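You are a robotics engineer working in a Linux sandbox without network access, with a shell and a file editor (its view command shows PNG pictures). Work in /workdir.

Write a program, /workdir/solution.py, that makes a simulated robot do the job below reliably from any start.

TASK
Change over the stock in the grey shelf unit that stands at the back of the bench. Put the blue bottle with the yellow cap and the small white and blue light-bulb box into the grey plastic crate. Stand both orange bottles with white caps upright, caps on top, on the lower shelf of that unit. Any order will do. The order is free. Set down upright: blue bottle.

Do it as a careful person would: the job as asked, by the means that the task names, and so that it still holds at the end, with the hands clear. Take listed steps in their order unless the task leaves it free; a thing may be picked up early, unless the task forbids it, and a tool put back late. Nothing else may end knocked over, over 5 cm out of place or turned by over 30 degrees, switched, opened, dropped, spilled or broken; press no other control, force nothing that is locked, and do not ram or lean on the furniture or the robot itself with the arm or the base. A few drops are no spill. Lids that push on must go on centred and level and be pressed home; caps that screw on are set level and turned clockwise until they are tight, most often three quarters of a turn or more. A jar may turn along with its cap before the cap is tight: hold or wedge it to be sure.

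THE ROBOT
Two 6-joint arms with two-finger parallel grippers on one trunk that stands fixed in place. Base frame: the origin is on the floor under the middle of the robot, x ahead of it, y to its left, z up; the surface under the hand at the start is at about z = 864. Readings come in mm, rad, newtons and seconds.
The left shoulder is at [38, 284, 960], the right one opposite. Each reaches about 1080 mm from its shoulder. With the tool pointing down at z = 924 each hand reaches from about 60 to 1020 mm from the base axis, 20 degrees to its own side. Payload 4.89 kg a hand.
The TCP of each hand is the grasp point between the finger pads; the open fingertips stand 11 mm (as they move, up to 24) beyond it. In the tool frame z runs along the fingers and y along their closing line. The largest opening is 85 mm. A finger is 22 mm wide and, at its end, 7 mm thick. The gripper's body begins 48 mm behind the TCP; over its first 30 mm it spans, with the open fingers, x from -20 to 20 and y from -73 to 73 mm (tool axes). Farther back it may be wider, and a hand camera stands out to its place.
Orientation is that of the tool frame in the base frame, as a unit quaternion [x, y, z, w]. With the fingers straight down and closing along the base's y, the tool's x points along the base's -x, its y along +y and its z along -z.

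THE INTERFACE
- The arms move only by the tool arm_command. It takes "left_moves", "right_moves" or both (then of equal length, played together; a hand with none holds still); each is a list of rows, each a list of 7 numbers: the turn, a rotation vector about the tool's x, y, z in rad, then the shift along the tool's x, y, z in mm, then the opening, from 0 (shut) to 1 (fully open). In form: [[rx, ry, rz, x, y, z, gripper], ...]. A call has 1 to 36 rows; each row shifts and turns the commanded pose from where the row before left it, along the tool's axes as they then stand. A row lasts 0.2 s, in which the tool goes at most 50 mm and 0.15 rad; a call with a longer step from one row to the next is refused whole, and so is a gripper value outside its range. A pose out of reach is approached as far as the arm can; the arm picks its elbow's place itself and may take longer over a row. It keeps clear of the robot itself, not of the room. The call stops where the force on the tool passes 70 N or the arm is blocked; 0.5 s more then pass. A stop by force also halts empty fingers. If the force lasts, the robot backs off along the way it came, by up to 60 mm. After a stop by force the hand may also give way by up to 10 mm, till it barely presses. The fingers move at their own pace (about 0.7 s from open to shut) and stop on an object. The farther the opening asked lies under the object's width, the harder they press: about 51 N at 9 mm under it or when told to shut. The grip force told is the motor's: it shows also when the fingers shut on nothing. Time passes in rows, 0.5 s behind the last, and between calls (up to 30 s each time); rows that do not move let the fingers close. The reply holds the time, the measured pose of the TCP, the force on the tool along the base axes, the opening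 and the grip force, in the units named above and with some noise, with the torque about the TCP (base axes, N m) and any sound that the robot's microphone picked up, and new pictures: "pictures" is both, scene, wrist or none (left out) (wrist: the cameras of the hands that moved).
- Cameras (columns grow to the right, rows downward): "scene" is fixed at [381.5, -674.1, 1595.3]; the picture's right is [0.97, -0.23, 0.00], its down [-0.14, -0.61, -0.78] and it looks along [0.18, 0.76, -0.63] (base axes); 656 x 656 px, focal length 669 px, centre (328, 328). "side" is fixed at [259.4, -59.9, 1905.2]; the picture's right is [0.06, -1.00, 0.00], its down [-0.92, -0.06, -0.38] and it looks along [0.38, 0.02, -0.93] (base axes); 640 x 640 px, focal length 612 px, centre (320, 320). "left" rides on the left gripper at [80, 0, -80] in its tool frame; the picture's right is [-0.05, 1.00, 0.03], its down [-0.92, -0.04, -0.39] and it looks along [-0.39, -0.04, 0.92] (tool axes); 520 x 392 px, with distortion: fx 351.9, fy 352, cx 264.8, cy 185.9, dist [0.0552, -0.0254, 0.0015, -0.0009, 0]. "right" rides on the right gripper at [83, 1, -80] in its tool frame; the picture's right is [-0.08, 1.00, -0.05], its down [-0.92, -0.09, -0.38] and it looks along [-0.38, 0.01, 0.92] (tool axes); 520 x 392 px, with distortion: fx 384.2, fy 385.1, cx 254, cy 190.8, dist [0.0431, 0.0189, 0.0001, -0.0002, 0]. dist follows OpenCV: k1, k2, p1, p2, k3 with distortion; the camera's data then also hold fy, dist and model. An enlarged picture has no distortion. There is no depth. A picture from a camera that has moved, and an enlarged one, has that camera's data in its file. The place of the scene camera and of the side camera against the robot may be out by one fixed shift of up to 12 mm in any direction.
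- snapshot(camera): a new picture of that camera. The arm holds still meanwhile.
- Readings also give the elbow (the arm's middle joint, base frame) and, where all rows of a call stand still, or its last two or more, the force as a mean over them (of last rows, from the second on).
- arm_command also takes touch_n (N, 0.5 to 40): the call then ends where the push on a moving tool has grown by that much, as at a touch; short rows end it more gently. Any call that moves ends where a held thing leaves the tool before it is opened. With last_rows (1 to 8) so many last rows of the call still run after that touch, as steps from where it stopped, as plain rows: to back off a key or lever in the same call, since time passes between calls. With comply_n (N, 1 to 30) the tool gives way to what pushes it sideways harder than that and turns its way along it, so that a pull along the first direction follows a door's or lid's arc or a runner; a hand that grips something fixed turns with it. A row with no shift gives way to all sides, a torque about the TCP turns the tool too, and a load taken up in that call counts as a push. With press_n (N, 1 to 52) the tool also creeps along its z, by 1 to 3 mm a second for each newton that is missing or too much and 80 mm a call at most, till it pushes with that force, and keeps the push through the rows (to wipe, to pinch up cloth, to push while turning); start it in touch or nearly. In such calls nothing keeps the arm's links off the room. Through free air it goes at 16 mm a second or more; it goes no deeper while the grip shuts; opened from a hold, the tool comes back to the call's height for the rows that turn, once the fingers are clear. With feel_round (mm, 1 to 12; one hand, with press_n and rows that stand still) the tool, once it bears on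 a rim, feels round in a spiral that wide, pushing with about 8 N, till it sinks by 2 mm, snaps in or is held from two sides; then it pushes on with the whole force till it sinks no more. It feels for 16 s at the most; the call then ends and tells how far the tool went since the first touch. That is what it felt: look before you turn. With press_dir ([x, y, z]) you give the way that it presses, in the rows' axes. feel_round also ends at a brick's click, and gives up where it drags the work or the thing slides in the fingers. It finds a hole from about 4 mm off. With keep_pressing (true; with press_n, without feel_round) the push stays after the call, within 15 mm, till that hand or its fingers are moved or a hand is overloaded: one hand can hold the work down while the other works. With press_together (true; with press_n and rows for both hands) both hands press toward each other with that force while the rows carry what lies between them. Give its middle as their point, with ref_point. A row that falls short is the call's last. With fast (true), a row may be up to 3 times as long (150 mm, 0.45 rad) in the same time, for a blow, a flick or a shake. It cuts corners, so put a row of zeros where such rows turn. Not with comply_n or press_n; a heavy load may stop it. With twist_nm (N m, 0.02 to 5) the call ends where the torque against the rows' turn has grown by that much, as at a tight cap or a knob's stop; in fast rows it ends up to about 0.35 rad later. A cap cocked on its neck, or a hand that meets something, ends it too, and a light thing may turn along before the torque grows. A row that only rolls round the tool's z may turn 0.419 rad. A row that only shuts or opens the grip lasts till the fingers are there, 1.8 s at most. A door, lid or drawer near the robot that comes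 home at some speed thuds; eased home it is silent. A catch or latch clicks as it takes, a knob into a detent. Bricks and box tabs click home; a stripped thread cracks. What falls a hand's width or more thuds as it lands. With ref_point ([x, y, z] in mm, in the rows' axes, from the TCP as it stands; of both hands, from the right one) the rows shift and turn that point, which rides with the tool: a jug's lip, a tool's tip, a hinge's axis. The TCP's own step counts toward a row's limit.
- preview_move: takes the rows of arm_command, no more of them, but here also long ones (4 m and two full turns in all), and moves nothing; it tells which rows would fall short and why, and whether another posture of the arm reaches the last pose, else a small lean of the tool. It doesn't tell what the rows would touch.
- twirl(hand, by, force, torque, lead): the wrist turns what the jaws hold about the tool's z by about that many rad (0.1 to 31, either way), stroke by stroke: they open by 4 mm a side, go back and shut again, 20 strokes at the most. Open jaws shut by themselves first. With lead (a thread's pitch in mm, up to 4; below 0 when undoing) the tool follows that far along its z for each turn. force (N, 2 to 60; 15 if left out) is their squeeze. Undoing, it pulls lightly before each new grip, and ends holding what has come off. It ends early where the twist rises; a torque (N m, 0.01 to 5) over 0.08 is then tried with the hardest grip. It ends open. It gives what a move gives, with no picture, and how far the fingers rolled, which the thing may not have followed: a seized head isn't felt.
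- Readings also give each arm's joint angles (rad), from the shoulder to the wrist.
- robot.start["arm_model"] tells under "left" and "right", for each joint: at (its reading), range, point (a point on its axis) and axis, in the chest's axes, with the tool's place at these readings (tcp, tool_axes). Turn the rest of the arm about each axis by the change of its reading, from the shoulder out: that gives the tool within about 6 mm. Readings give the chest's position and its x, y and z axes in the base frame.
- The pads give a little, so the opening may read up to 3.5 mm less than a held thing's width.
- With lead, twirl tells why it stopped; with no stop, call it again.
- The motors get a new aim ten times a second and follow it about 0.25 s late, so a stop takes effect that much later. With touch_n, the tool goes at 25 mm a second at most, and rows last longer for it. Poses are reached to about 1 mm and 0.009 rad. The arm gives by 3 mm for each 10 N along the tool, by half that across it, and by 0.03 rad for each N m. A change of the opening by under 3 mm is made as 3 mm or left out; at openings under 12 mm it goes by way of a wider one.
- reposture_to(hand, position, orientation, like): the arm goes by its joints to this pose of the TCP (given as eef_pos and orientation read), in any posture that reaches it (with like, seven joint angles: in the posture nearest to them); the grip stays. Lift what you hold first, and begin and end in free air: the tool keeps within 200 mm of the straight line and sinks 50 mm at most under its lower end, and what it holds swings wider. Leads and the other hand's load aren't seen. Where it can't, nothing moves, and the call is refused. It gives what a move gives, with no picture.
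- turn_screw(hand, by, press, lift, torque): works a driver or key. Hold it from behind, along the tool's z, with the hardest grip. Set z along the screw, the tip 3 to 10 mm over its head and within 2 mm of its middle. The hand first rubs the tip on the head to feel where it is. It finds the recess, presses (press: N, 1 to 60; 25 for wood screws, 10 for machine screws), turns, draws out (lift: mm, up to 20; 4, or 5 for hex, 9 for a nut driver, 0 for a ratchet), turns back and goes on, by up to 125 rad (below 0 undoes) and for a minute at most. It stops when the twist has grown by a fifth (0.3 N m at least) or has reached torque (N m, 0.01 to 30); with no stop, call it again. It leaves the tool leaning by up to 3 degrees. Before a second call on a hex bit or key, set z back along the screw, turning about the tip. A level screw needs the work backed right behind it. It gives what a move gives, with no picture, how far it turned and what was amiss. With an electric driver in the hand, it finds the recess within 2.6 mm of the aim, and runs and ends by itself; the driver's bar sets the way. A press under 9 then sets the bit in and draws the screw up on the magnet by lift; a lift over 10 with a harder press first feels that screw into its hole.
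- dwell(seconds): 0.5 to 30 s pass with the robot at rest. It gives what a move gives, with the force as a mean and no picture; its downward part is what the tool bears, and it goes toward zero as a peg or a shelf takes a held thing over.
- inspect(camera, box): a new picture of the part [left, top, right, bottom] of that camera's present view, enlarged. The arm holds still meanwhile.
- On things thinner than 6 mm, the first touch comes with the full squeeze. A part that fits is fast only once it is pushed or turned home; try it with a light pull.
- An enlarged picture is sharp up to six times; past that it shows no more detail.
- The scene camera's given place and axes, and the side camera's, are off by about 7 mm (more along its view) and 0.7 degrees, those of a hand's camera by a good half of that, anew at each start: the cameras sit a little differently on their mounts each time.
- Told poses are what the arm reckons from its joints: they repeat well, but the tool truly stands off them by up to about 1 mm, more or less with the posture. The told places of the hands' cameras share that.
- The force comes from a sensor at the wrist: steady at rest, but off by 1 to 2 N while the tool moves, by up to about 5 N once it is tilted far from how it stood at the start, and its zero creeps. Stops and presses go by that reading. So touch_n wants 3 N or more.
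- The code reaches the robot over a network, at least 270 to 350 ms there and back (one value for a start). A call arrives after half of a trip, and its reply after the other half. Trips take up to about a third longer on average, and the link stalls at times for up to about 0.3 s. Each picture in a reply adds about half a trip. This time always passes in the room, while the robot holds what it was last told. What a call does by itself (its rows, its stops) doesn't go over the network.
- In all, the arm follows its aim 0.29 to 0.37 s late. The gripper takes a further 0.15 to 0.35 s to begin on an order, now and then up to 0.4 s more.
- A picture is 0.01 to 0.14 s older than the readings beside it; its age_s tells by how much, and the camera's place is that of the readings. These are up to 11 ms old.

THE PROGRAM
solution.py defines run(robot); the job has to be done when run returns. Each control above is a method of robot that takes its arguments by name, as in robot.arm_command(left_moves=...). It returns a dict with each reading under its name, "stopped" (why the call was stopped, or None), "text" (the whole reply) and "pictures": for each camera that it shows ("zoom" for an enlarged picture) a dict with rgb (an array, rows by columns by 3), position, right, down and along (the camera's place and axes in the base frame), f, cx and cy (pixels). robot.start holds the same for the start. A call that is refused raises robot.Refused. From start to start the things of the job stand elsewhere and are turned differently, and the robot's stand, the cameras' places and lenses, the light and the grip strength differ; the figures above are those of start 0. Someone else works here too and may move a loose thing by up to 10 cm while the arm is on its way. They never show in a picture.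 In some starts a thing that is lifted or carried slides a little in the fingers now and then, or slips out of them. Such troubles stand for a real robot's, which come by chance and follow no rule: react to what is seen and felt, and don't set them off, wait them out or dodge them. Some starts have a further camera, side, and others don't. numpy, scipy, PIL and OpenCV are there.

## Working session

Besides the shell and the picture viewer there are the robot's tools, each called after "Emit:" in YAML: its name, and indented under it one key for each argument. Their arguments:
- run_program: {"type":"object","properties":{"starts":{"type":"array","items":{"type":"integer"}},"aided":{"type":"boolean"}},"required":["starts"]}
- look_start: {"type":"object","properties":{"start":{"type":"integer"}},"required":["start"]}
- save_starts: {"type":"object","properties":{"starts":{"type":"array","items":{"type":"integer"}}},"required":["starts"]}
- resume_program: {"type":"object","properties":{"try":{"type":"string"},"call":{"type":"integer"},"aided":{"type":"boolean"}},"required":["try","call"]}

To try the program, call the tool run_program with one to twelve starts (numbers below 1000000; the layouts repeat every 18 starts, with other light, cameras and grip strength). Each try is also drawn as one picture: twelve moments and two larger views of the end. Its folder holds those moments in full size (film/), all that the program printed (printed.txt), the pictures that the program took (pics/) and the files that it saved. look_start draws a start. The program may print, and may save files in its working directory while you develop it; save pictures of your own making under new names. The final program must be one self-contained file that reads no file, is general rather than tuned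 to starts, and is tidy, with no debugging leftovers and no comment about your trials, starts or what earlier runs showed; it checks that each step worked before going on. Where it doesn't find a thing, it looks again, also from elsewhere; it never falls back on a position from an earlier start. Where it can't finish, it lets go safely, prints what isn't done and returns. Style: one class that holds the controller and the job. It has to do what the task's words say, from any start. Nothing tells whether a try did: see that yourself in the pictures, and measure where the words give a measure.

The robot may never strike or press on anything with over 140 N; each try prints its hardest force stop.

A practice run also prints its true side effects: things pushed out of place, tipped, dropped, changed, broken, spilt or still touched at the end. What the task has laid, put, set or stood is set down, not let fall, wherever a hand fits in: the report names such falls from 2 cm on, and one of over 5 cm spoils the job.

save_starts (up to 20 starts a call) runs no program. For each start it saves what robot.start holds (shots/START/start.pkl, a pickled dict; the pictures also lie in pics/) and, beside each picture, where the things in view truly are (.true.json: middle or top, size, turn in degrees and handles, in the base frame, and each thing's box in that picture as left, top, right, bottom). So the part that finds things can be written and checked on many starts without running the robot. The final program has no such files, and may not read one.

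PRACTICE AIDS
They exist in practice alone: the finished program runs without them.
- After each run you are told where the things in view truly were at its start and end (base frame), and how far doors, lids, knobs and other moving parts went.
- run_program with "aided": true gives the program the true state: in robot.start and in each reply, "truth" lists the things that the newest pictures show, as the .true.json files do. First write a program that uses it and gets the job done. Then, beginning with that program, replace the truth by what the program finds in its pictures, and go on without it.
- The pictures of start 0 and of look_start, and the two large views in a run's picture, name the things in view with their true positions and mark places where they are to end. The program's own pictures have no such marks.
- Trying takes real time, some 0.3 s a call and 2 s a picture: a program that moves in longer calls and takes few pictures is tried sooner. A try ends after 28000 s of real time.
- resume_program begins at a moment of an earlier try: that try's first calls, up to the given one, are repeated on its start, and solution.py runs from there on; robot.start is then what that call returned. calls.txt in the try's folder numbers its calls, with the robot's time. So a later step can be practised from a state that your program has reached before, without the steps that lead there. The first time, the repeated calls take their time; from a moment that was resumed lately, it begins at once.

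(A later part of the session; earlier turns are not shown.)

View /workdir/runs/029_start708/film.png

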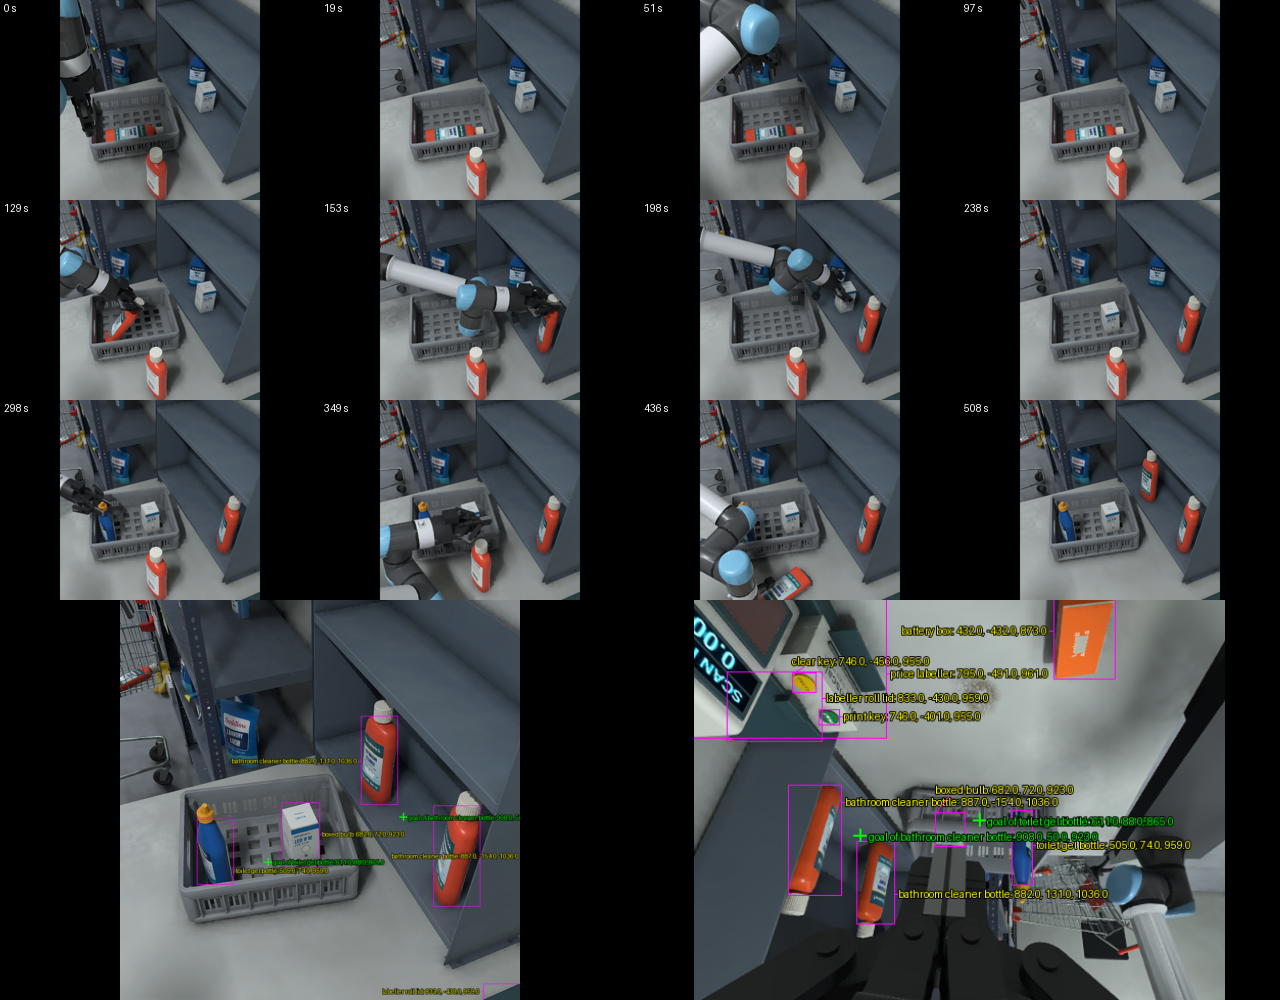

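Emit:
run_program:
  starts: [711,712,713,714,715,716,717,718,719]

```text
start 711: the program ran to its end; ended at 419 s after 245 calls; force stops 0; side effects: none; picture: runs/030_start711/film.png
truly, at the start (base frame, mm): bathroom cleaner bottle middle [541.0, 123.0, 896.0], turned -129.0 degrees; lower display shelf top [969.0, 179.0, 932.0], turned -87.0 degrees; boxed bulb middle [990.0, 26.0, 989.0], turned -111.0 degrees; tote top [574.0, 163.0, 874.0], turned -39.0 degrees; toilet gel bottle middle [962.0, 158.0, 1026.0], turned 48.0 degrees; bathroom cleaner bottle middle [614.0, -182.0, 975.0], turned 82.0 degrees; bathroom cleaner cap middle [614.0, -182.0, 1076.0], turned 82.0 degrees; grey tote middle [574.0, 163.0, 917.0], turned -39.0 degrees; bathroom cleaner cap middle [620.0, 59.0, 896.0], turned -129.0 degrees
truly, at the end (base frame, mm): bathroom cleaner bottle middle [937.0, 378.0, 1045.0], turned -97.0 degrees; lower display shelf top [969.0, 179.0, 932.0], turned -87.0 degrees; boxed bulb middle [491.0, 143.0, 931.0]; tote top [574.0, 163.0, 874.0], turned -39.0 degrees; toilet gel bottle middle [675.0, 172.0, 968.0], turned -42.0 degrees; bathroom cleaner bottle middle [972.0, 62.0, 1045.0], turned 96.0 degrees; kitchen scale middle [735.0, -695.0, 871.0], turned -87.0 degrees; battery box middle [515.0, -324.0, 882.0], turned -87.0 degrees
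truly, parts that move: print key slides from 0 (shut) to 2 (open) mm: -0 at the start, -0 to -0 on the way, -0 at the end; left bench drawer slides from 0 (shut) to 330 (open) mm: 0 at the start, 0 to 0 on the way, 0 at the end; clear key slides from 0 (shut) to 2 (open) mm: -0 at the start, -0 to -0 on the way, -0 at the end; labeller roll lid turns from 0 (shut) to 105 (open) degrees: -0 at the start, -0 to -0 on the way, -0 at the end
pick: the light-bulb box is not where it was
The stock is changed over.

start 712: the program ran to its end; ended at 413 s after 226 calls; force stops 0; side effects: none; picture: runs/030_start712/film.png
truly, at the start (base frame, mm): bathroom cleaner bottle middle [649.0, 64.0, 888.0], turned -100.0 degrees; boxed bulb middle [975.0, 125.0, 981.0], turned -104.0 degrees; tote top [658.0, 115.0, 865.0], turned -10.0 degrees; toilet gel bottle middle [991.0, 231.0, 1017.0], turned -164.0 degrees; bathroom cleaner bottle middle [629.0, -211.0, 966.0], turned -82.0 degrees; bathroom cleaner cap middle [629.0, -211.0, 1068.0], turned -82.0 degrees; battery box middle [388.0, -307.0, 873.0], turned -92.0 degrees
truly, at the end (base frame, mm): bathroom cleaner bottle middle [957.0, -77.0, 1036.0], turned -102.0 degrees; lower display shelf top [981.0, 103.0, 923.0], turned -92.0 degrees; boxed bulb middle [728.0, 101.0, 923.0]; tote top [658.0, 115.0, 865.0], turned -10.0 degrees; toilet gel bottle middle [549.0, 95.0, 959.0], turned 76.0 degrees; bathroom cleaner bottle middle [958.0, 125.0, 1036.0], turned -154.0 degrees; kitchen scale tare button middle [584.0, -799.0, 872.0], slid to -0.0 (shut 0.0, open 2.0); kitchen scale middle [672.0, -747.0, 862.0], turned -92.0 degrees; clear key middle [798.0, -396.0, 955.0],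 slid to -0.0 (shut 0.0, open 2.0)
truly, parts that move: print key slides from 0 (shut) to 2 (open) mm: -0 at the start, -0 to -0 on the way, -0 at the end; clear key slides from 0 (shut) to 2 (open) mm: -0 at the start, -0 to -0 on the way, -0 at the end; kitchen scale tare button slides from 0 (shut) to 2 (open) mm: -0 at the start, -0 to -0 on the way, -0 at the end; left bench drawer slides from 0 (shut) to 330 (open) mm: 0 at the start, 0 to 0 on the way, 0 at the end; labeller roll lid turns from 0 (shut) to 105 (open) degrees: -0 at the start, -0 to -0 on the way, -0 at the end; order carton left flap turns from -90 (shut) to 60 (open) degrees: 7 at the start, 7 to 7 on the way, 7 at the end
The stock is changed over.

start 713: the program ran to its end; ended at 492 s after 291 calls; force stops 0; side effects: tote was pushed out of place; picture: runs/030_start713/film.png
truly, at the start (base frame, mm): bathroom cleaner bottle middle [673.0, 277.0, 903.0], turned 56.0 degrees; lower display shelf top [966.0, 211.0, 938.0], turned -83.0 degrees; boxed bulb middle [958.0, 110.0, 995.0], turned 46.0 degrees; tote top [644.0, 234.0, 880.0], turned 146.0 degrees; toilet gel bottle middle [948.0, 409.0, 1032.0], turned 177.0 degrees; bathroom cleaner bottle middle [540.0, -227.0, 981.0], turned -21.0 degrees; bathroom cleaner cap middle [540.0, -227.0, 1082.0], turned -21.0 degrees; bathroom cleaner cap middle [589.0, 334.0, 903.0], turned 56.0 degrees; grey tote middle [644.0, 234.0, 923.0], turned 146.0 degrees; toilet gel cap middle [948.0, 409.0, 1133.0], turned 177.0 degrees
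truly, at the end (base frame, mm): bathroom cleaner bottle middle [935.0, 230.0, 1051.0], turned -74.0 degrees; lower display shelf top [966.0, 211.0, 938.0], turned -83.0 degrees; boxed bulb middle [728.0, 264.0, 937.0]; tote top [664.0, 305.0, 880.0], turned 148.0 degrees; toilet gel bottle middle [543.0, 298.0, 974.0], turned -165.0 degrees; bathroom cleaner bottle middle [991.0, -28.0, 1051.0], turned -29.0 degrees; toilet gel cap middle [543.0, 298.0, 1075.0], turned -165.0 degrees; battery box middle [563.0, -456.0, 888.0], turned -83.0 degrees
truly, parts that move: print key slides from 0 (shut) to 2 (open) mm: -0 at the start, -0 to -0 on the way, -0 at the end; left bench drawer slides from 0 (shut) to 330 (open) mm: 0 at the start, 0 to 0 on the way, 0 at the end; clear key slides from 0 (shut) to 2 (open) mm: -0 at the start, -0 to -0 on the way, -0 at the end; labeller roll lid turns from 0 (shut) to 105 (open) degrees: -0 at the start, -0 to -0 on the way, -0 at the end
carry: there is no place for the first orange bottle as it is held
carry: there is no place for the first orange bottle as it is held
The stock is changed over.

start 714: the program ran to its end; ended at 392 s after 228 calls; force stops 0; side effects: none; picture: runs/030_start714/film.png
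truly, at the start (base frame, mm): bathroom cleaner bottle middle [451.0, 716.0, 899.0], turned -73.0 degrees; lower display shelf top [643.0, 992.0, 934.0], turned -43.0 degrees; boxed bulb middle [765.0, 866.0, 992.0], turned 180.0 degrees; tote top [436.0, 766.0, 876.0], turned 17.0 degrees; toilet gel bottle middle [705.0, 1017.0, 1028.0], turned -57.0 degrees; bathroom cleaner bottle middle [603.0, 402.0, 977.0], turned -40.0 degrees; grey tote middle [436.0, 766.0, 919.0], turned 17.0 degrees
truly, at the end (base frame, mm): bathroom cleaner bottle middle [510.0, 1082.0, 1047.0], turned -65.0 degrees; lower display shelf top [643.0, 992.0, 934.0], turned -43.0 degrees; boxed bulb middle [507.0, 789.0, 934.0]; tote top [436.0, 766.0, 876.0], turned 17.0 degrees; toilet gel bottle middle [327.0, 769.0, 970.0], turned -101.0 degrees; bathroom cleaner bottle middle [800.0, 839.0, 1047.0], turned 14.0 degrees; toilet gel cap middle [327.0, 769.0, 1071.0], turned -101.0 degrees; bathroom cleaner cap middle [510.0, 1082.0, 1149.0], turned -63.0 degrees
truly, parts that move: left bench drawer slides from 0 (shut) to 330 (open) mm: 0 at the start, 0 to 0 on the way, 0 at the end; print key slides from 0 (shut) to 2 (open) mm: -0 at the start, -0 to -0 on the way, -0 at the end; clear key slides from 0 (shut) to 2 (open) mm: -0 at the start, -0 to -0 on the way, -0 at the end; labeller roll lid turns from 0 (shut) to 105 (open) degrees: -0 at the start, -0 to -0 on the way, -0 at the end
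The stock is changed over.

start 715: the program ran to its end; ended at 399 s after 229 calls; force stops 0; side effects: none; picture: runs/030_start715/film.png
truly, at the start (base frame, mm): bathroom cleaner bottle middle [513.0, 71.0, 895.0], turned 126.0 degrees; lower display shelf top [968.0, 94.0, 930.0], turned -88.0 degrees; boxed bulb middle [967.0, 13.0, 987.0], turned 79.0 degrees; tote top [543.0, 29.0, 872.0], turned -144.0 degrees; toilet gel bottle middle [919.0, 172.0, 1024.0], turned 7.0 degrees; bathroom cleaner bottle middle [641.0, -397.0, 973.0], turned 94.0 degrees; bathroom cleaner cap middle [641.0, -397.0, 1074.0], turned 94.0 degrees; bathroom cleaner cap middle [431.0, 11.0, 895.0], turned 126.0 degrees; grey tote middle [543.0, 29.0, 915.0], turned -144.0 degrees
truly, at the end (base frame, mm): bathroom cleaner bottle middle [938.0, 212.0, 1043.0], turned -98.0 degrees; lower display shelf top [968.0, 94.0, 930.0], turned -88.0 degrees; boxed bulb middle [443.0, 0.0, 929.0]; tote top [543.0, 29.0, 872.0], turned -144.0 degrees; toilet gel bottle middle [646.0, 16.0, 966.0], turned 38.0 degrees; bathroom cleaner bottle middle [953.0, -146.0, 1043.0], turned -30.0 degrees; battery box middle [510.0, -480.0, 880.0], turned -88.0 degrees; clear key middle [821.0, -417.0, 962.0], slid to -0.0 (shut 0.0, open 2.0); kitchen scale tare button middle [637.0, -834.0, 879.0], slid to -0.0 (shut 0.0, open 2.0); kitchen scale middle [721.0, -776.0, 869.0], turned -88.0 degrees
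truly, parts that move: clear key slides from 0 (shut) to 2 (open) mm: -0 at the start, -0 to -0 on the way, -0 at the end; kitchen scale tare button slides from 0 (shut) to 2 (open) mm: -0 at the start, -0 to -0 on the way, -0 at the end; print key slides from 0 (shut) to 2 (open) mm: -0 at the start, -0 to -0 on the way, -0 at the end; labeller roll lid turns from 0 (shut) to 105 (open) degrees: -0 at the start, -0 to -0 on the way, -0 at the end; left bench drawer slides from 0 (shut) to 330 (open) mm: 0 at the start, 0 to 0 on the way, 0 at the end
The stock is changed over.

start 716: the program ran to its end; ended at 838 s after 303 calls; force stops 0; side effects: none; picture: runs/030_start716/film.png
truly, at the start (base frame, mm): bathroom cleaner bottle middle [446.0, 175.0, 898.0], turned 172.0 degrees; lower display shelf top [967.0, 122.0, 934.0], turned -90.0 degrees; boxed bulb middle [968.0, -110.0, 991.0], turned -138.0 degrees; tote top [498.0, 168.0, 876.0], turned -98.0 degrees; toilet gel bottle middle [955.0, 122.0, 1028.0], turned 3.0 degrees; bathroom cleaner bottle middle [645.0, -144.0, 977.0], turned 151.0 degrees; bathroom cleaner cap middle [645.0, -144.0, 1078.0], turned 151.0 degrees; grey tote middle [498.0, 168.0, 919.0], turned -98.0 degrees; battery box middle [484.0, -268.0, 884.0], turned -90.0 degrees; bathroom cleaner cap middle [432.0, 75.0, 898.0], turned 172.0 degrees; print key middle [797.0, -326.0, 966.0], slid to -0.0 (shut 0.0, open 2.0); clear key middle [797.0, -381.0, 966.0], slid to -0.0 (shut 0.0, open 2.0)
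truly, at the end (base frame, mm): bathroom cleaner bottle middle [941.0, -81.0, 1047.0], turned -101.0 degrees; lower display shelf top [967.0, 122.0, 934.0], turned -90.0 degrees; boxed bulb middle [987.0, -118.0, 991.0], turned -125.0 degrees; tote top [498.0, 168.0, 876.0], turned -98.0 degrees; toilet gel bottle middle [547.0, 263.0, 970.0], turned -12.0 degrees; bathroom cleaner bottle middle [941.0, 123.0, 1047.0], turned 165.0 degrees; toilet gel cap middle [547.0, 263.0, 1071.0], turned -12.0 degrees
truly, parts that move: print key slides from 0 (shut) to 2 (open) mm: -0 at the start, -0 to -0 on the way, -0 at the end; clear key slides from 0 (shut) to 2 (open) mm: -0 at the start, -0 to -0 on the way, -0 at the end; left bench drawer slides from 0 (shut) to 330 (open) mm: 0 at the start, 0 to 0 on the way, 0 at the end; order carton front flap turns from -90 (shut) to 60 (open) degrees: 6 at the start, 6 to 6 on the way, 6 at the end; labeller roll lid turns from 0 (shut) to 105 (open) degrees: -0 at the start, -0 to -0 on the way, -0 at the end
Not done: light-bulb box

start 717: the program ran to its end; ended at 429 s after 233 calls; force stops 0; side effects: none; picture: runs/030_start717/film.png
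truly, at the start (base frame, mm): bathroom cleaner bottle middle [594.0, 69.0, 898.0], turned -136.0 degrees; boxed bulb middle [930.0, -27.0, 991.0], turned -52.0 degrees; tote top [632.0, 105.0, 876.0], turned -46.0 degrees; toilet gel bottle middle [936.0, 165.0, 1028.0], turned 126.0 degrees; bathroom cleaner bottle middle [481.0, -286.0, 977.0], turned -169.0 degrees; bathroom cleaner cap middle [481.0, -286.0, 1078.0], turned -169.0 degrees; grey tote middle [632.0, 105.0, 919.0], turned -46.0 degrees
truly, at the end (base frame, mm): bathroom cleaner bottle middle [921.0, -247.0, 1047.0], turned -115.0 degrees; lower display shelf top [950.0, -27.0, 934.0], turned -96.0 degrees; boxed bulb middle [684.0, 51.0, 933.0]; tote top [632.0, 104.0, 876.0], turned -46.0 degrees; toilet gel bottle middle [539.0, 151.0, 970.0], turned 51.0 degrees; bathroom cleaner bottle middle [935.0, 57.0, 1047.0], turned -154.0 degrees
truly, parts that move: clear key slides from 0 (shut) to 2 (open) mm: -0 at the start, -0 to -0 on the way, -0 at the end; print key slides from 0 (shut) to 2 (open) mm: -0 at the start, -0 to -0 on the way, -0 at the end; labeller roll lid turns from 0 (shut) to 105 (open) degrees: -0 at the start, -0 to -0 on the way, -0 at the end; left bench drawer slides from 0 (shut) to 330 (open) mm: 0 at the start, 0 to 0 on the way, 0 at the end
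The stock is changed over.

start 718: the program ran to its end; ended at 432 s after 235 calls; force stops 0; side effects: none; picture: runs/030_start718/film.png
truly, at the start (base frame, mm): bathroom cleaner bottle middle [465.0, 316.0, 889.0], turned 60.0 degrees; lower display shelf top [851.0, 225.0, 924.0], turned -87.0 degrees; boxed bulb middle [896.0, 90.0, 982.0], turned -101.0 degrees; tote top [439.0, 271.0, 866.0], turned 150.0 degrees; toilet gel bottle middle [855.0, 226.0, 1018.0], turned 145.0 degrees; bathroom cleaner bottle middle [533.0, -411.0, 967.0], turned -137.0 degrees; bathroom cleaner cap middle [377.0, 367.0, 889.0], turned 60.0 degrees; grey tote middle [439.0, 271.0, 909.0], turned 150.0 degrees; bathroom cleaner cap middle [533.0, -411.0, 1069.0], turned -137.0 degrees; toilet gel cap middle [855.0, 226.0, 1119.0], turned 145.0 degrees
truly, at the end (base frame, mm): bathroom cleaner bottle middle [814.0, 448.0, 1037.0], turned -86.0 degrees; lower display shelf top [851.0, 225.0, 924.0], turned -87.0 degrees; boxed bulb middle [505.0, 234.0, 924.0]; tote top [440.0, 271.0, 866.0], turned 150.0 degrees; toilet gel bottle middle [370.0, 350.0, 960.0], turned 70.0 degrees; bathroom cleaner bottle middle [856.0, 24.0, 1037.0], turned -92.0 degrees; kitchen scale tare button middle [534.0, -708.0, 873.0], slid to -0.0 (shut 0.0, open 2.0); delivery note middle [578.0, -901.0, 854.0], turned -87.0 degrees
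truly, parts that move: kitchen scale tare button slides from 0 (shut) to 2 (open) mm: -0 at the start, -0 to -0 on the way, -0 at the end; print key slides from 0 (shut) to 2 (open) mm: -0 at the start, -0 to -0 on the way, -0 at the end; clear key slides from 0 (shut) to 2 (open) mm: -0 at the start, -0 to -0 on the way, -0 at the end; labeller roll lid turns from 0 (shut) to 105 (open) degrees: -0 at the start, -0 to -0 on the way, -0 at the end; left bench drawer slides from 0 (shut) to 330 (open) mm: 0 at the start, 0 to 0 on the way, 0 at the end
The stock is changed over.

start 719: the program ran to its end; ended at 405 s after 228 calls; force stops 0; side effects: none; picture: runs/030_start719/film.png
truly, at the start (base frame, mm): bathroom cleaner bottle middle [527.0, -36.0, 899.0], turned -65.0 degrees; lower display shelf top [946.0, 47.0, 935.0], turned -90.0 degrees; boxed bulb middle [904.0, -2.0, 992.0], turned -117.0 degrees; tote top [506.0, 12.0, 877.0], turned 25.0 degrees; toilet gel bottle middle [928.0, 174.0, 1029.0], turned -143.0 degrees; bathroom cleaner bottle middle [464.0, -276.0, 978.0], turned -99.0 degrees; bathroom cleaner cap middle [464.0, -276.0, 1079.0], turned -99.0 degrees; battery box middle [417.0, -387.0, 885.0], turned -90.0 degrees; grey tote middle [506.0, 12.0, 920.0], turned 25.0 degrees; print key middle [783.0, -404.0, 966.0], slid to -0.0 (shut 0.0, open 2.0); bathroom cleaner cap middle [620.0, 7.0, 899.0], turned -65.0 degrees; clear key middle [784.0, -459.0, 966.0], slid to -0.0 (shut 0.0, open 2.0)
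truly, at the end (base frame, mm): bathroom cleaner bottle middle [925.0, -200.0, 1048.0], turned -129.0 degrees; lower display shelf top [946.0, 47.0, 935.0], turned -90.0 degrees; boxed bulb middle [587.0, 11.0, 934.0]; tote top [506.0, 12.0, 877.0], turned 25.0 degrees; toilet gel bottle middle [412.0, -26.0, 971.0], turned 112.0 degrees; bathroom cleaner bottle middle [941.0, 25.0, 1048.0], turned -152.0 degrees; clear key middle [784.0, -459.0, 966.0], slid to -0.0 (shut 0.0, open 2.0); print key middle [783.0, -404.0, 966.0], slid to -0.0 (shut 0.0, open 2.0); battery box middle [417.0, -387.0, 885.0], turned -90.0 degrees; price labeller middle [833.0, -494.0, 972.0], turned -90.0 degrees; kitchen scale middle [672.0, -815.0, 874.0], turned -90.0 degrees; kitchen scale tare button middle [587.0, -871.0, 884.0], slid to -0.0 (shut 0.0, open 2.0)
truly, parts that move: print key slides from 0 (shut) to 2 (open) mm: -0 at the start, -0 to -0 on the way, -0 at the end; clear key slides from 0 (shut) to 2 (open) mm: -0 at the start, -0 to -0 on the way, -0 at the end; kitchen scale tare button slides from 0 (shut) to 2 (open) mm: -0 at the start, -0 to -0 on the way, -0 at the end; left bench drawer slides from 0 (shut) to 330 (open) mm: 0 at the start, 0 to 0 on the way, 0 at the end; labeller roll lid turns from 0 (shut) to 105 (open) degrees: -0 at the start, -0 to -0 on the way, -0 at the end
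The stock is changed over.
```

```bash
cd /workdir && ls && ls runs | tail -30 && wc -l src/*.py && cat src/a_head.py src/b_shapes.py
```

```text
dev
old
pics
runs
shots
solution.py
src
start0
025_start616
025_start618
025_start620
025_start623
025_start624
025_start625
025_start626
025_start627
025_start628
026_start615
027_start615
028_start522
029_start702
029_start703
029_start704
029_start705
029_start706
029_start707
029_start708
029_start709
029_start710
030_start711
030_start712
030_start713
030_start714
030_start715
030_start716
030_start717
030_start718
030_start719
  161 src/a_head.py
  165 src/b_shapes.py
  107 src/c_robot.py
  245 src/d_class.py
  310 src/e_vision.py
  355 src/f_job.py
    2 src/g_tail.py
 1345 total
"""Change over the stock of a shelf unit with a two-armed robot.

Things are found by fitting their shapes to the pictures, arm moves are planned round
them, and every pick and set-down is checked by sight and by feel.

Lengths are in mm, angles in rad, forces in N. A pose is a 4 x 4 matrix; a thing's own
origin is the middle of its foot. The jaws always close along a level line, so the state
of a hand is (x, y, z, heading, pitch), with the pitch measured down from level.
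"""
from itertools import islice, product
from types import SimpleNamespace

import cv2
import numpy as np
from scipy.ndimage import maximum_filter1d
from scipy.spatial.transform import Rotation

DEG = np.pi / 180
UP = np.array([0.0, 0.0, 1.0])
HANDS = ("left", "right")
FULL_OPENING = 85
PAD_MIDDLE = 5  # how far the middle of the pads lies beyond the TCP
HOVER = 12  # height of a load over its support just after a lift and before a set-down
RISE = np.array([0, 0, 1, 0, 0])
STATE_MM = np.array([1, 1, 1, 250, 250])  # what each part of a state counts as a length
SHELF_TOP = 70
CRATE_FLOOR = 12

# Colours of surfaces, and for each the mix of red, green and blue that falls at its outline.
ORANGE, BLUE, YELLOW, WHITE, GREY, DARK, LABEL = range(7)
CONTRAST = np.float32([[1, -.5, -.5], [-1, 0, 1], [1, 0, -1], [.2, .4, .4], [.2, .4, .4]])
REVERSED = np.float32([0, 0, 0, .3, 1, 0])  # how much an outline counts where that mix rises instead
# Rounds of a search: points rated on the shape, tries made of each pose, poses kept, share of the slack.
SEARCH_ROUNDS = ((24, 1, 3000, 1), (70, 1, 500, 1), (70, 8, 150, 1), (150, 8, 50, .8), (300, 12, 15, .6),
                 (1000, 16, 5, .45), (1000, 40, 3, .33), (1000, 60, 1, .25))


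# ---- Geometry ----

inverse = np.linalg.inv


def norm(vectors):
    return np.linalg.norm(vectors, axis=-1)


def dot(first, second):
    return np.einsum("...i,...i->...", first, second)


def unit(vectors):
    return vectors / (norm(vectors)[..., None] + 1e-9)


def level(heading):
    return np.stack([np.cos(heading), np.sin(heading), np.zeros_like(heading)], -1)


def heading_of(vectors):
    return np.arctan2(vectors[..., 1], vectors[..., 0])


def grid(*axes):
    """Every combination of the given values, one to a row."""
    return np.stack(np.meshgrid(*axes, indexing="ij"), -1).reshape(-1, len(axes)).astype(float)


def pose_from_axes(x, y, z, place):
    pose = np.zeros(np.shape(place)[:-1] + (4, 4))
    pose[..., :3, :] = np.stack([x, y, z, place], -1)
    pose[..., 3, 3] = 1
    return pose


def make_pose(place=(0, 0, 0), turn=(0, 0, 0)):
    """Poses from places and rotation vectors."""
    place, turn = np.broadcast_arrays(np.asarray(place, float), np.asarray(turn, float))
    return pose_from_axes(*np.moveaxis(Rotation.from_rotvec(turn.copy()).as_matrix(), -1, 0), place)


def level_pose(rows):
    """Poses from rows of (x, y, z, yaw)."""
    return make_pose(rows[..., :3], rows[..., 3:] * UP)


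def turned(pose, vectors):
    return vectors @ np.swapaxes(pose[..., :3, :3], -1, -2)


def placed(pose, points):
    return turned(pose, points) + (pose[..., None, :3, 3] if np.ndim(points) > 1 else pose[..., :3, 3])


def turn_of(pose):
    return Rotation.from_matrix(pose[..., :3, :3]).as_rotvec()


def along_line(start, end, step):
    """Points from start to end, both included, at most a step apart."""
    return np.linspace(start, end, int(np.ceil(norm(np.subtract(end, start)) / step)) + 1)


def solids_of(pose, blocks):
    """Blocks (lowest corner, highest corner) as solids: (way into its frame, half size, padding)."""
    return [(make_pose(-(low + high) / 2) @ inverse(pose), (high - low) / 2, 0)
            for low, high in np.array(blocks, float)]


def rod_solid(start, end, radius):
    way = unit(end - start)
    across = unit(np.cross(way, [1, 2, 3]))
    pose = pose_from_axes(way, across, np.cross(way, across), (start + end) / 2)
    return inverse(pose), np.array([norm(end - start) / 2, 0, 0]), radius


def distance_to(solids, points):
    """How far each point is from the nearest solid; below zero if it is inside."""
    columns = np.ones((4, points.size // 3), np.float32)
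    columns[:3] = points.reshape(-1, 3).T
    nearest = np.full(columns.shape[1], 1e3, np.float32)
    for into, half, padding in solids:
        beyond = abs(np.float32(into[:3]) @ columns) - np.float32(half[:, None])
        outside, inside = np.maximum(beyond, 0), np.minimum(beyond.max(0), 0)
        nearest = np.minimum(nearest, np.sqrt(np.einsum("ij,ij->j", outside, outside)) + inside - padding)
    return nearest.reshape(points.shape[:-1])


def first_hit(solids, origins, rays):
    """After how many of its own lengths each ray meets a solid."""
    nearest = np.full(len(rays), np.inf)
    for into, half, padding in solids:
        slope = 1 / (into[:3, :3] @ rays.T + 1e-9)
        middle = -placed(into, np.atleast_2d(origins)).T * slope
        spread = (half[:, None] + padding) * abs(slope)
        enter, leave = (middle - spread).max(0, initial=0), (middle + spread).min(0)
        nearest = np.where(enter < leave, np.minimum(nearest, enter), nearest)
    return nearest


def colour_matches(rgb):
    """For each pixel and each colour, how well the two agree, from -1 to 1; common colours tell little."""
    hue, saturation, value = cv2.split(cv2.cvtColor(rgb, cv2.COLOR_RGB2HSV))
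    orange, blue, yellow = (np.minimum((width - abs((hue - middle + 180) % 360 - 180)) / 4, (saturation - .42) / .1)
                            for middle, width in ((10, 21), (220, 18), (45, 18)))
    grey = (.4 - saturation) / .1
    white, dark = np.minimum(grey, [(value - 60) / 30, (135 - value) / 30])
    matches = np.dstack([orange, blue, yellow, white, grey, dark, -orange])
    return np.float16(matches.clip(-1, np.float32([1, 1, 1, 0, 0, 0, 0])))


def edge_distances(rgb):
    """For each of eight directions and each pixel, the distance to the nearest edge that faces that way."""
    light = cv2.GaussianBlur(np.log(rgb + 40), (0, 0), .8)
    across, down = (np.int16(1000 * cv2.Sobel(light, -1, *order)) for order in ((1, 0), (0, 1)))
    faintest = max(3.3 * float(np.percentile(np.hypot(across, down).max(2), 35)), 80)
    edges = cv2.Canny(across, down, faintest, 2 * faintest, L2gradient=True) > 0
    doubled = np.angle(((across + 1j * np.float32(down)) ** 2).sum(2))
    masks = [np.uint8(~edges | (np.cos(doubled - way * np.pi / 4) < .85)) for way in range(8)]
    return np.float16([cv2.distanceTransform(mask, cv2.DIST_L2, 3).clip(0, 999) for mask in masks])


# ---- Shapes of the things ----

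def outline_rows(first, second, first_normal, second_normal, colour, one_sided=False):
    """Rows of two neighbouring surface points with their normals, a colour and a flag.

    An outline runs between the two wherever only one of them faces the camera; on a
    one-sided row that has to be the first."""
    parts = np.broadcast_arrays(first, second, first_normal, second_normal)
    marks = [np.broadcast_to(mark, parts[0].shape[:-1])[..., None] for mark in (colour, one_sided)]
    return np.concatenate([*parts, *marks], -1).reshape(-1, 14).astype(np.float32)


def creases(lines, step):
    """Outline rows for straight edges that show from every side."""
    rows = []
    for start, end in lines:
        points = along_line(start, end, step)[1:-1]
        way = unit(np.subtract(end, start))
        one = unit(np.cross(way, [1, 2, 3]))
        other = np.cross(way, one)
        rows += [outline_rows(points, points, one, other, GREY),
                 outline_rows(points, points, other, -one, GREY)]
    return np.vstack(rows)


def cuboid(low, high, colour, step):
    """Outline rows and surface rows (point, normal times area, colour) of a block."""
    middle, half = np.add(low, high) / 2, np.diag(np.subtract(high, low) / 2)
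    outline, surface = [], []
    for axis, sign in product(range(3), (1, -1)):
        out, across, way = sign * half[axis], half[axis - 1], half[axis - 2]
        for side in (across, -across):
            points = middle + out + side + along_line(-way, way, step)[1:-1]
            outline += [outline_rows(points, points, unit(out), unit(side), colour),
                        outline_rows(points[::2], points[::2], unit(out), -unit(side), GREY, one_sided=True)]
        area = norm(across) * norm(way) / 4
        surface += [[*middle + out + a * across + b * way, *unit(out) * area, colour]
                    for a, b in product((-.8, -.27, .27, .8), repeat=2)]
    return np.vstack(outline), np.array(surface, np.float32)


def bottle(sections, label):
    """Outline and surface rows of a bottle.

    Sections are (z, half width, half thickness, squareness, colour); the label on both
    flat faces is (lowest z, highest z)."""
    sections = np.array(sections, float)
    rings = [np.linspace(a, b, int(norm(b[:2] - a[:2]) // 8) + 1, endpoint=False)
             for a, b in zip(sections, sections[1:])]
    colour = np.concatenate([[ring[0, 4]] * len(ring) for ring in rings])
    z, wide, thick, power = np.vstack(rings).T[:4, :, None]
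    angle = np.arange(40) * np.pi / 20
    cos, sin = np.cos(angle), np.sin(angle)
    radius = (abs(cos) ** power + abs(sin) ** power) ** (-1 / power)
    points = np.stack([wide * radius * cos, thick * radius * sin, z + 0 * cos], -1)
    around = (np.roll(points, -1, 1) - np.roll(points, 1, 1)) / 2
    rises = unit(np.diff(points, axis=0))
    normals = unit(np.cross(around, np.vstack([rises[:1], rises]) + np.vstack([rises, rises[-1:]])))
    areas = norm(np.cross(around, np.gradient(points, axis=0)))[..., None]
    broad = abs(radius * cos) < .84
    labelled = broad & (z >= label[0]) & (z <= label[1])
    edging = np.where(labelled, GREY, colour[:, None])
    outline = [outline_rows(points, np.roll(points, 1, 1), normals, np.roll(normals, 1, 1), edging),
               outline_rows(points[:-1], points[1:], normals[:-1], normals[1:], edging[:-1])[::2]]
    for height, inward in zip(label, (UP, -UP)):
        hem = broad & (z == height)
        outline.append(outline_rows(points[hem], points[hem], inward + 2 * normals[hem],
                                    inward - 2 * normals[hem], colour[0], one_sided=True))
    surface = np.dstack([points, normals * areas, np.where(labelled, LABEL, colour[:, None])])
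    return np.vstack(outline), np.float32(surface.reshape(-1, 7)[::3])


def shelf_looks():
    lines = [((-80, -307, z), (-80, 307, z)) for z in (50.5, 68, 381, 400)]
    lines += [((88, -307, z), (88, 307, z)) for z in (69, 400, 500)]
    ends = []  # they alone fix the unit along its length, so their points lie closer
    for y in (-308.5, 308.5):
        lines.append(((90, y, SHELF_TOP), (90, y, 500)))
        ends += [((-80, y, 0), (-80, y, 500)), ((-80, y, 500), (90, y, 500)), ((-80, y, 68), (88, y, 68))]
    return np.vstack([creases(lines, 28), creases(ends, 13)]), cuboid((-80, -310, 52), (90, 310, 430), DARK, 25)[1]


def crate_looks():
    lines = [((x, -125, 110), (x, 125, 110)) for x in (-155, 155)]
    lines += [((-155, y, 110), (155, y, 110)) for y in (-125, 125)]
    rim, surface = cuboid((-164, -134, 96), (164, 134, 109), GREY, 16)
    return np.vstack([creases(lines, 16), rim]), surface[:0]


def balls_in(low, high, rounding):
    """Balls (x, y, z, radius) that fill a block: large ones inside, small ones along its edges."""
    balls = []
    for radius, faces in (((high - low).min() / 2, 0), (rounding, 2)):
        first, last = low + radius, high - radius
        centres = grid(*[along_line([a], [b], 28)[:, 0] for a, b in zip(first, last)])
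        centres = centres[(np.isclose(centres, first) | np.isclose(centres, last)).sum(1) >= faces]
        balls += [[*centre, radius + 1] for centre in centres]
    return balls


def shape(looks, blocks, holds=(), rounding=15):
    """All that is known of a kind of thing, in its own frame.

    A hold is (point, axis that the jaws close along or None if it is round, width, opening
    to ask for, merit)."""
    blocks = np.array(blocks, float)
    outline, surface = map(np.random.default_rng(0).permutation, looks)
    return SimpleNamespace(
        outline=outline, surface=surface, blocks=blocks, middle=UP * blocks[-1, 1] / 2,
        spine=np.outer((.2, .5, .8), UP * blocks[-1, 1]),
        corners=np.vstack([grid(*block.T) for block in blocks]),
        balls=np.vstack([balls_in(*block, rounding) for block in blocks]) if holds else None,
        holds=[SimpleNamespace(point=np.array(point), axis=axis, width=width, squeeze=squeeze, merit=merit)
               for point, axis, width, squeeze, merit in holds])


# The unit's x points into it. Its frame also carries the bench and the room that the arms
# keep out of: the wall, the racks to the left and the equipment on the bench to the right.
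SHELF, CRATE = "shelf unit", "crate"
CLEANERS = ("first orange bottle", "second orange bottle")
GEL, BULB, BATTERIES = "blue bottle", "light-bulb box", "battery box"
STOCK = (*CLEANERS, GEL, BULB)
BENCH = [[(-680, -1300, -60), (200, 350, 0)]]
KEEP_OUT = [[(90, -2000, 0), (300, 2000, 1500)], [(-340, 500, -500), (90, 2000, 1500)],
            [(-240, -1300, 0), (90, -390, 130)], [(-200, -1300, 0), (90, -390, 300)],
            [(-680, -1300, 0), (90, -715, 70)]]
# What the arms keep out of, in the base frame, until the unit is found.
UNEXPLORED = [[(320, -2000, 0), (2000, 2000, 1110)], [(450, 580, 0), (2000, 2000, 2500)]]
CLEANER_SHAPE = shape(
    bottle([(0, 30, 12, 2.8, ORANGE), (0, 39, 19, 2.8, ORANGE), (4, 43, 22.5, 2.8, ORANGE),
            (35, 43, 22.3, 2.8, ORANGE), (100, 39.3, 20.5, 2.8, ORANGE), (145, 41, 21.8, 2.8, ORANGE),
            (158.5, 40.5, 21.8, 2.8, ORANGE), (177, 38.3, 21.5, 2.8, ORANGE), (185, 34, 20.3, 2.5, ORANGE),
            (192, 22, 17, 2.2, ORANGE), (195, 15, 15, 2, ORANGE), (200, 15, 15, 2, ORANGE),
            (200, 18.7, 18.7, 2, GREY), (229.5, 18.6, 18.6, 2, GREY), (230.5, 17, 17, 2, GREY),
            (230.5, 0, 0, 2, GREY)], (35, 158.5)),
    [[(-43, -22.5, 0), (43, 22.5, 55)], [(-40, -21, 55), (40, 21, 176)],
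     [(-34, -19, 152), (34, 19, 189)], [(-18, -18, 189), (18, 18, 230)]],
    [((0, 0, 215), None, 37, 0, 0), ((0, 0, 150), 1, 42, 0, 0), ((0, 0, 110), 0, 76, 0, -8)])
SHAPES = {
    SHELF: shape(shelf_looks(), [
        [(-80, -307, 50), (88, 307, SHELF_TOP)], [(-80, -307, 381), (88, 307, 400)],
        [(-80, -310, 0), (90, -307, 500)], [(-80, 307, 0), (90, 310, 500)],
        [(88, -310, 0), (90, 310, 500)]]),
    CRATE: shape(crate_looks(), [
        [(-160, -130, 0), (160, 130, CRATE_FLOOR)],
        [(-165, -135, 0), (-155, 135, 110)], [(155, -135, 0), (165, 135, 110)],
        [(-165, -135, 0), (165, -125, 110)], [(-165, 125, 0), (165, 135, 110)]]),
    CLEANERS[0]: CLEANER_SHAPE,
    CLEANERS[1]: CLEANER_SHAPE,
    GEL: shape(
        bottle([(0, 28, 12, 2.6, BLUE), (0, 35, 18, 2.6, BLUE), (5, 40, 23, 2.6, BLUE),
                (16, 40, 23, 2.6, BLUE), (108, 40.5, 23, 2.6, BLUE), (116, 39, 22.4, 2.6, BLUE),
                (150, 23, 16.5, 2.2, BLUE), (170, 12, 12, 2, BLUE), (175, 11.5, 11.5, 2, BLUE),
                (175, 15, 15, 2, YELLOW), (191.5, 15, 15, 2, YELLOW), (192.5, 14, 14, 2, YELLOW),
                (192.5, 0, 0, 2, YELLOW)], (16, 116)),
        [[(-40, -22.5, 0), (40, 22.5, 122)], [(-30, -19, 122), (30, 19, 148)],
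         [(-15, -15, 148), (15, 15, 215)]],
        [((0, 0, 184), None, 30, 0, 0), ((0, 0, 102), 1, 45, 0, 0), ((0, 0, 95), 0, 79, 0, -8)]),
    BULB: shape(cuboid((-30, -30, 0), (30, 30, 115), WHITE, 10), [[(-30, -30, 0), (30, 30, 115)]],
                [((off * axis, off * (1 - axis), z), axis, 60, 54.5, -abs(off) / 4)
                 for off, z, axis in product((0, -22, 22), (30, 58, 85), (0, 1))], rounding=6),
    BATTERIES: shape(cuboid((-47, -26, 0), (47, 26, 40), ORANGE, 10), [[(-48, -26, 0), (48, 26, 40)]]),
}
```

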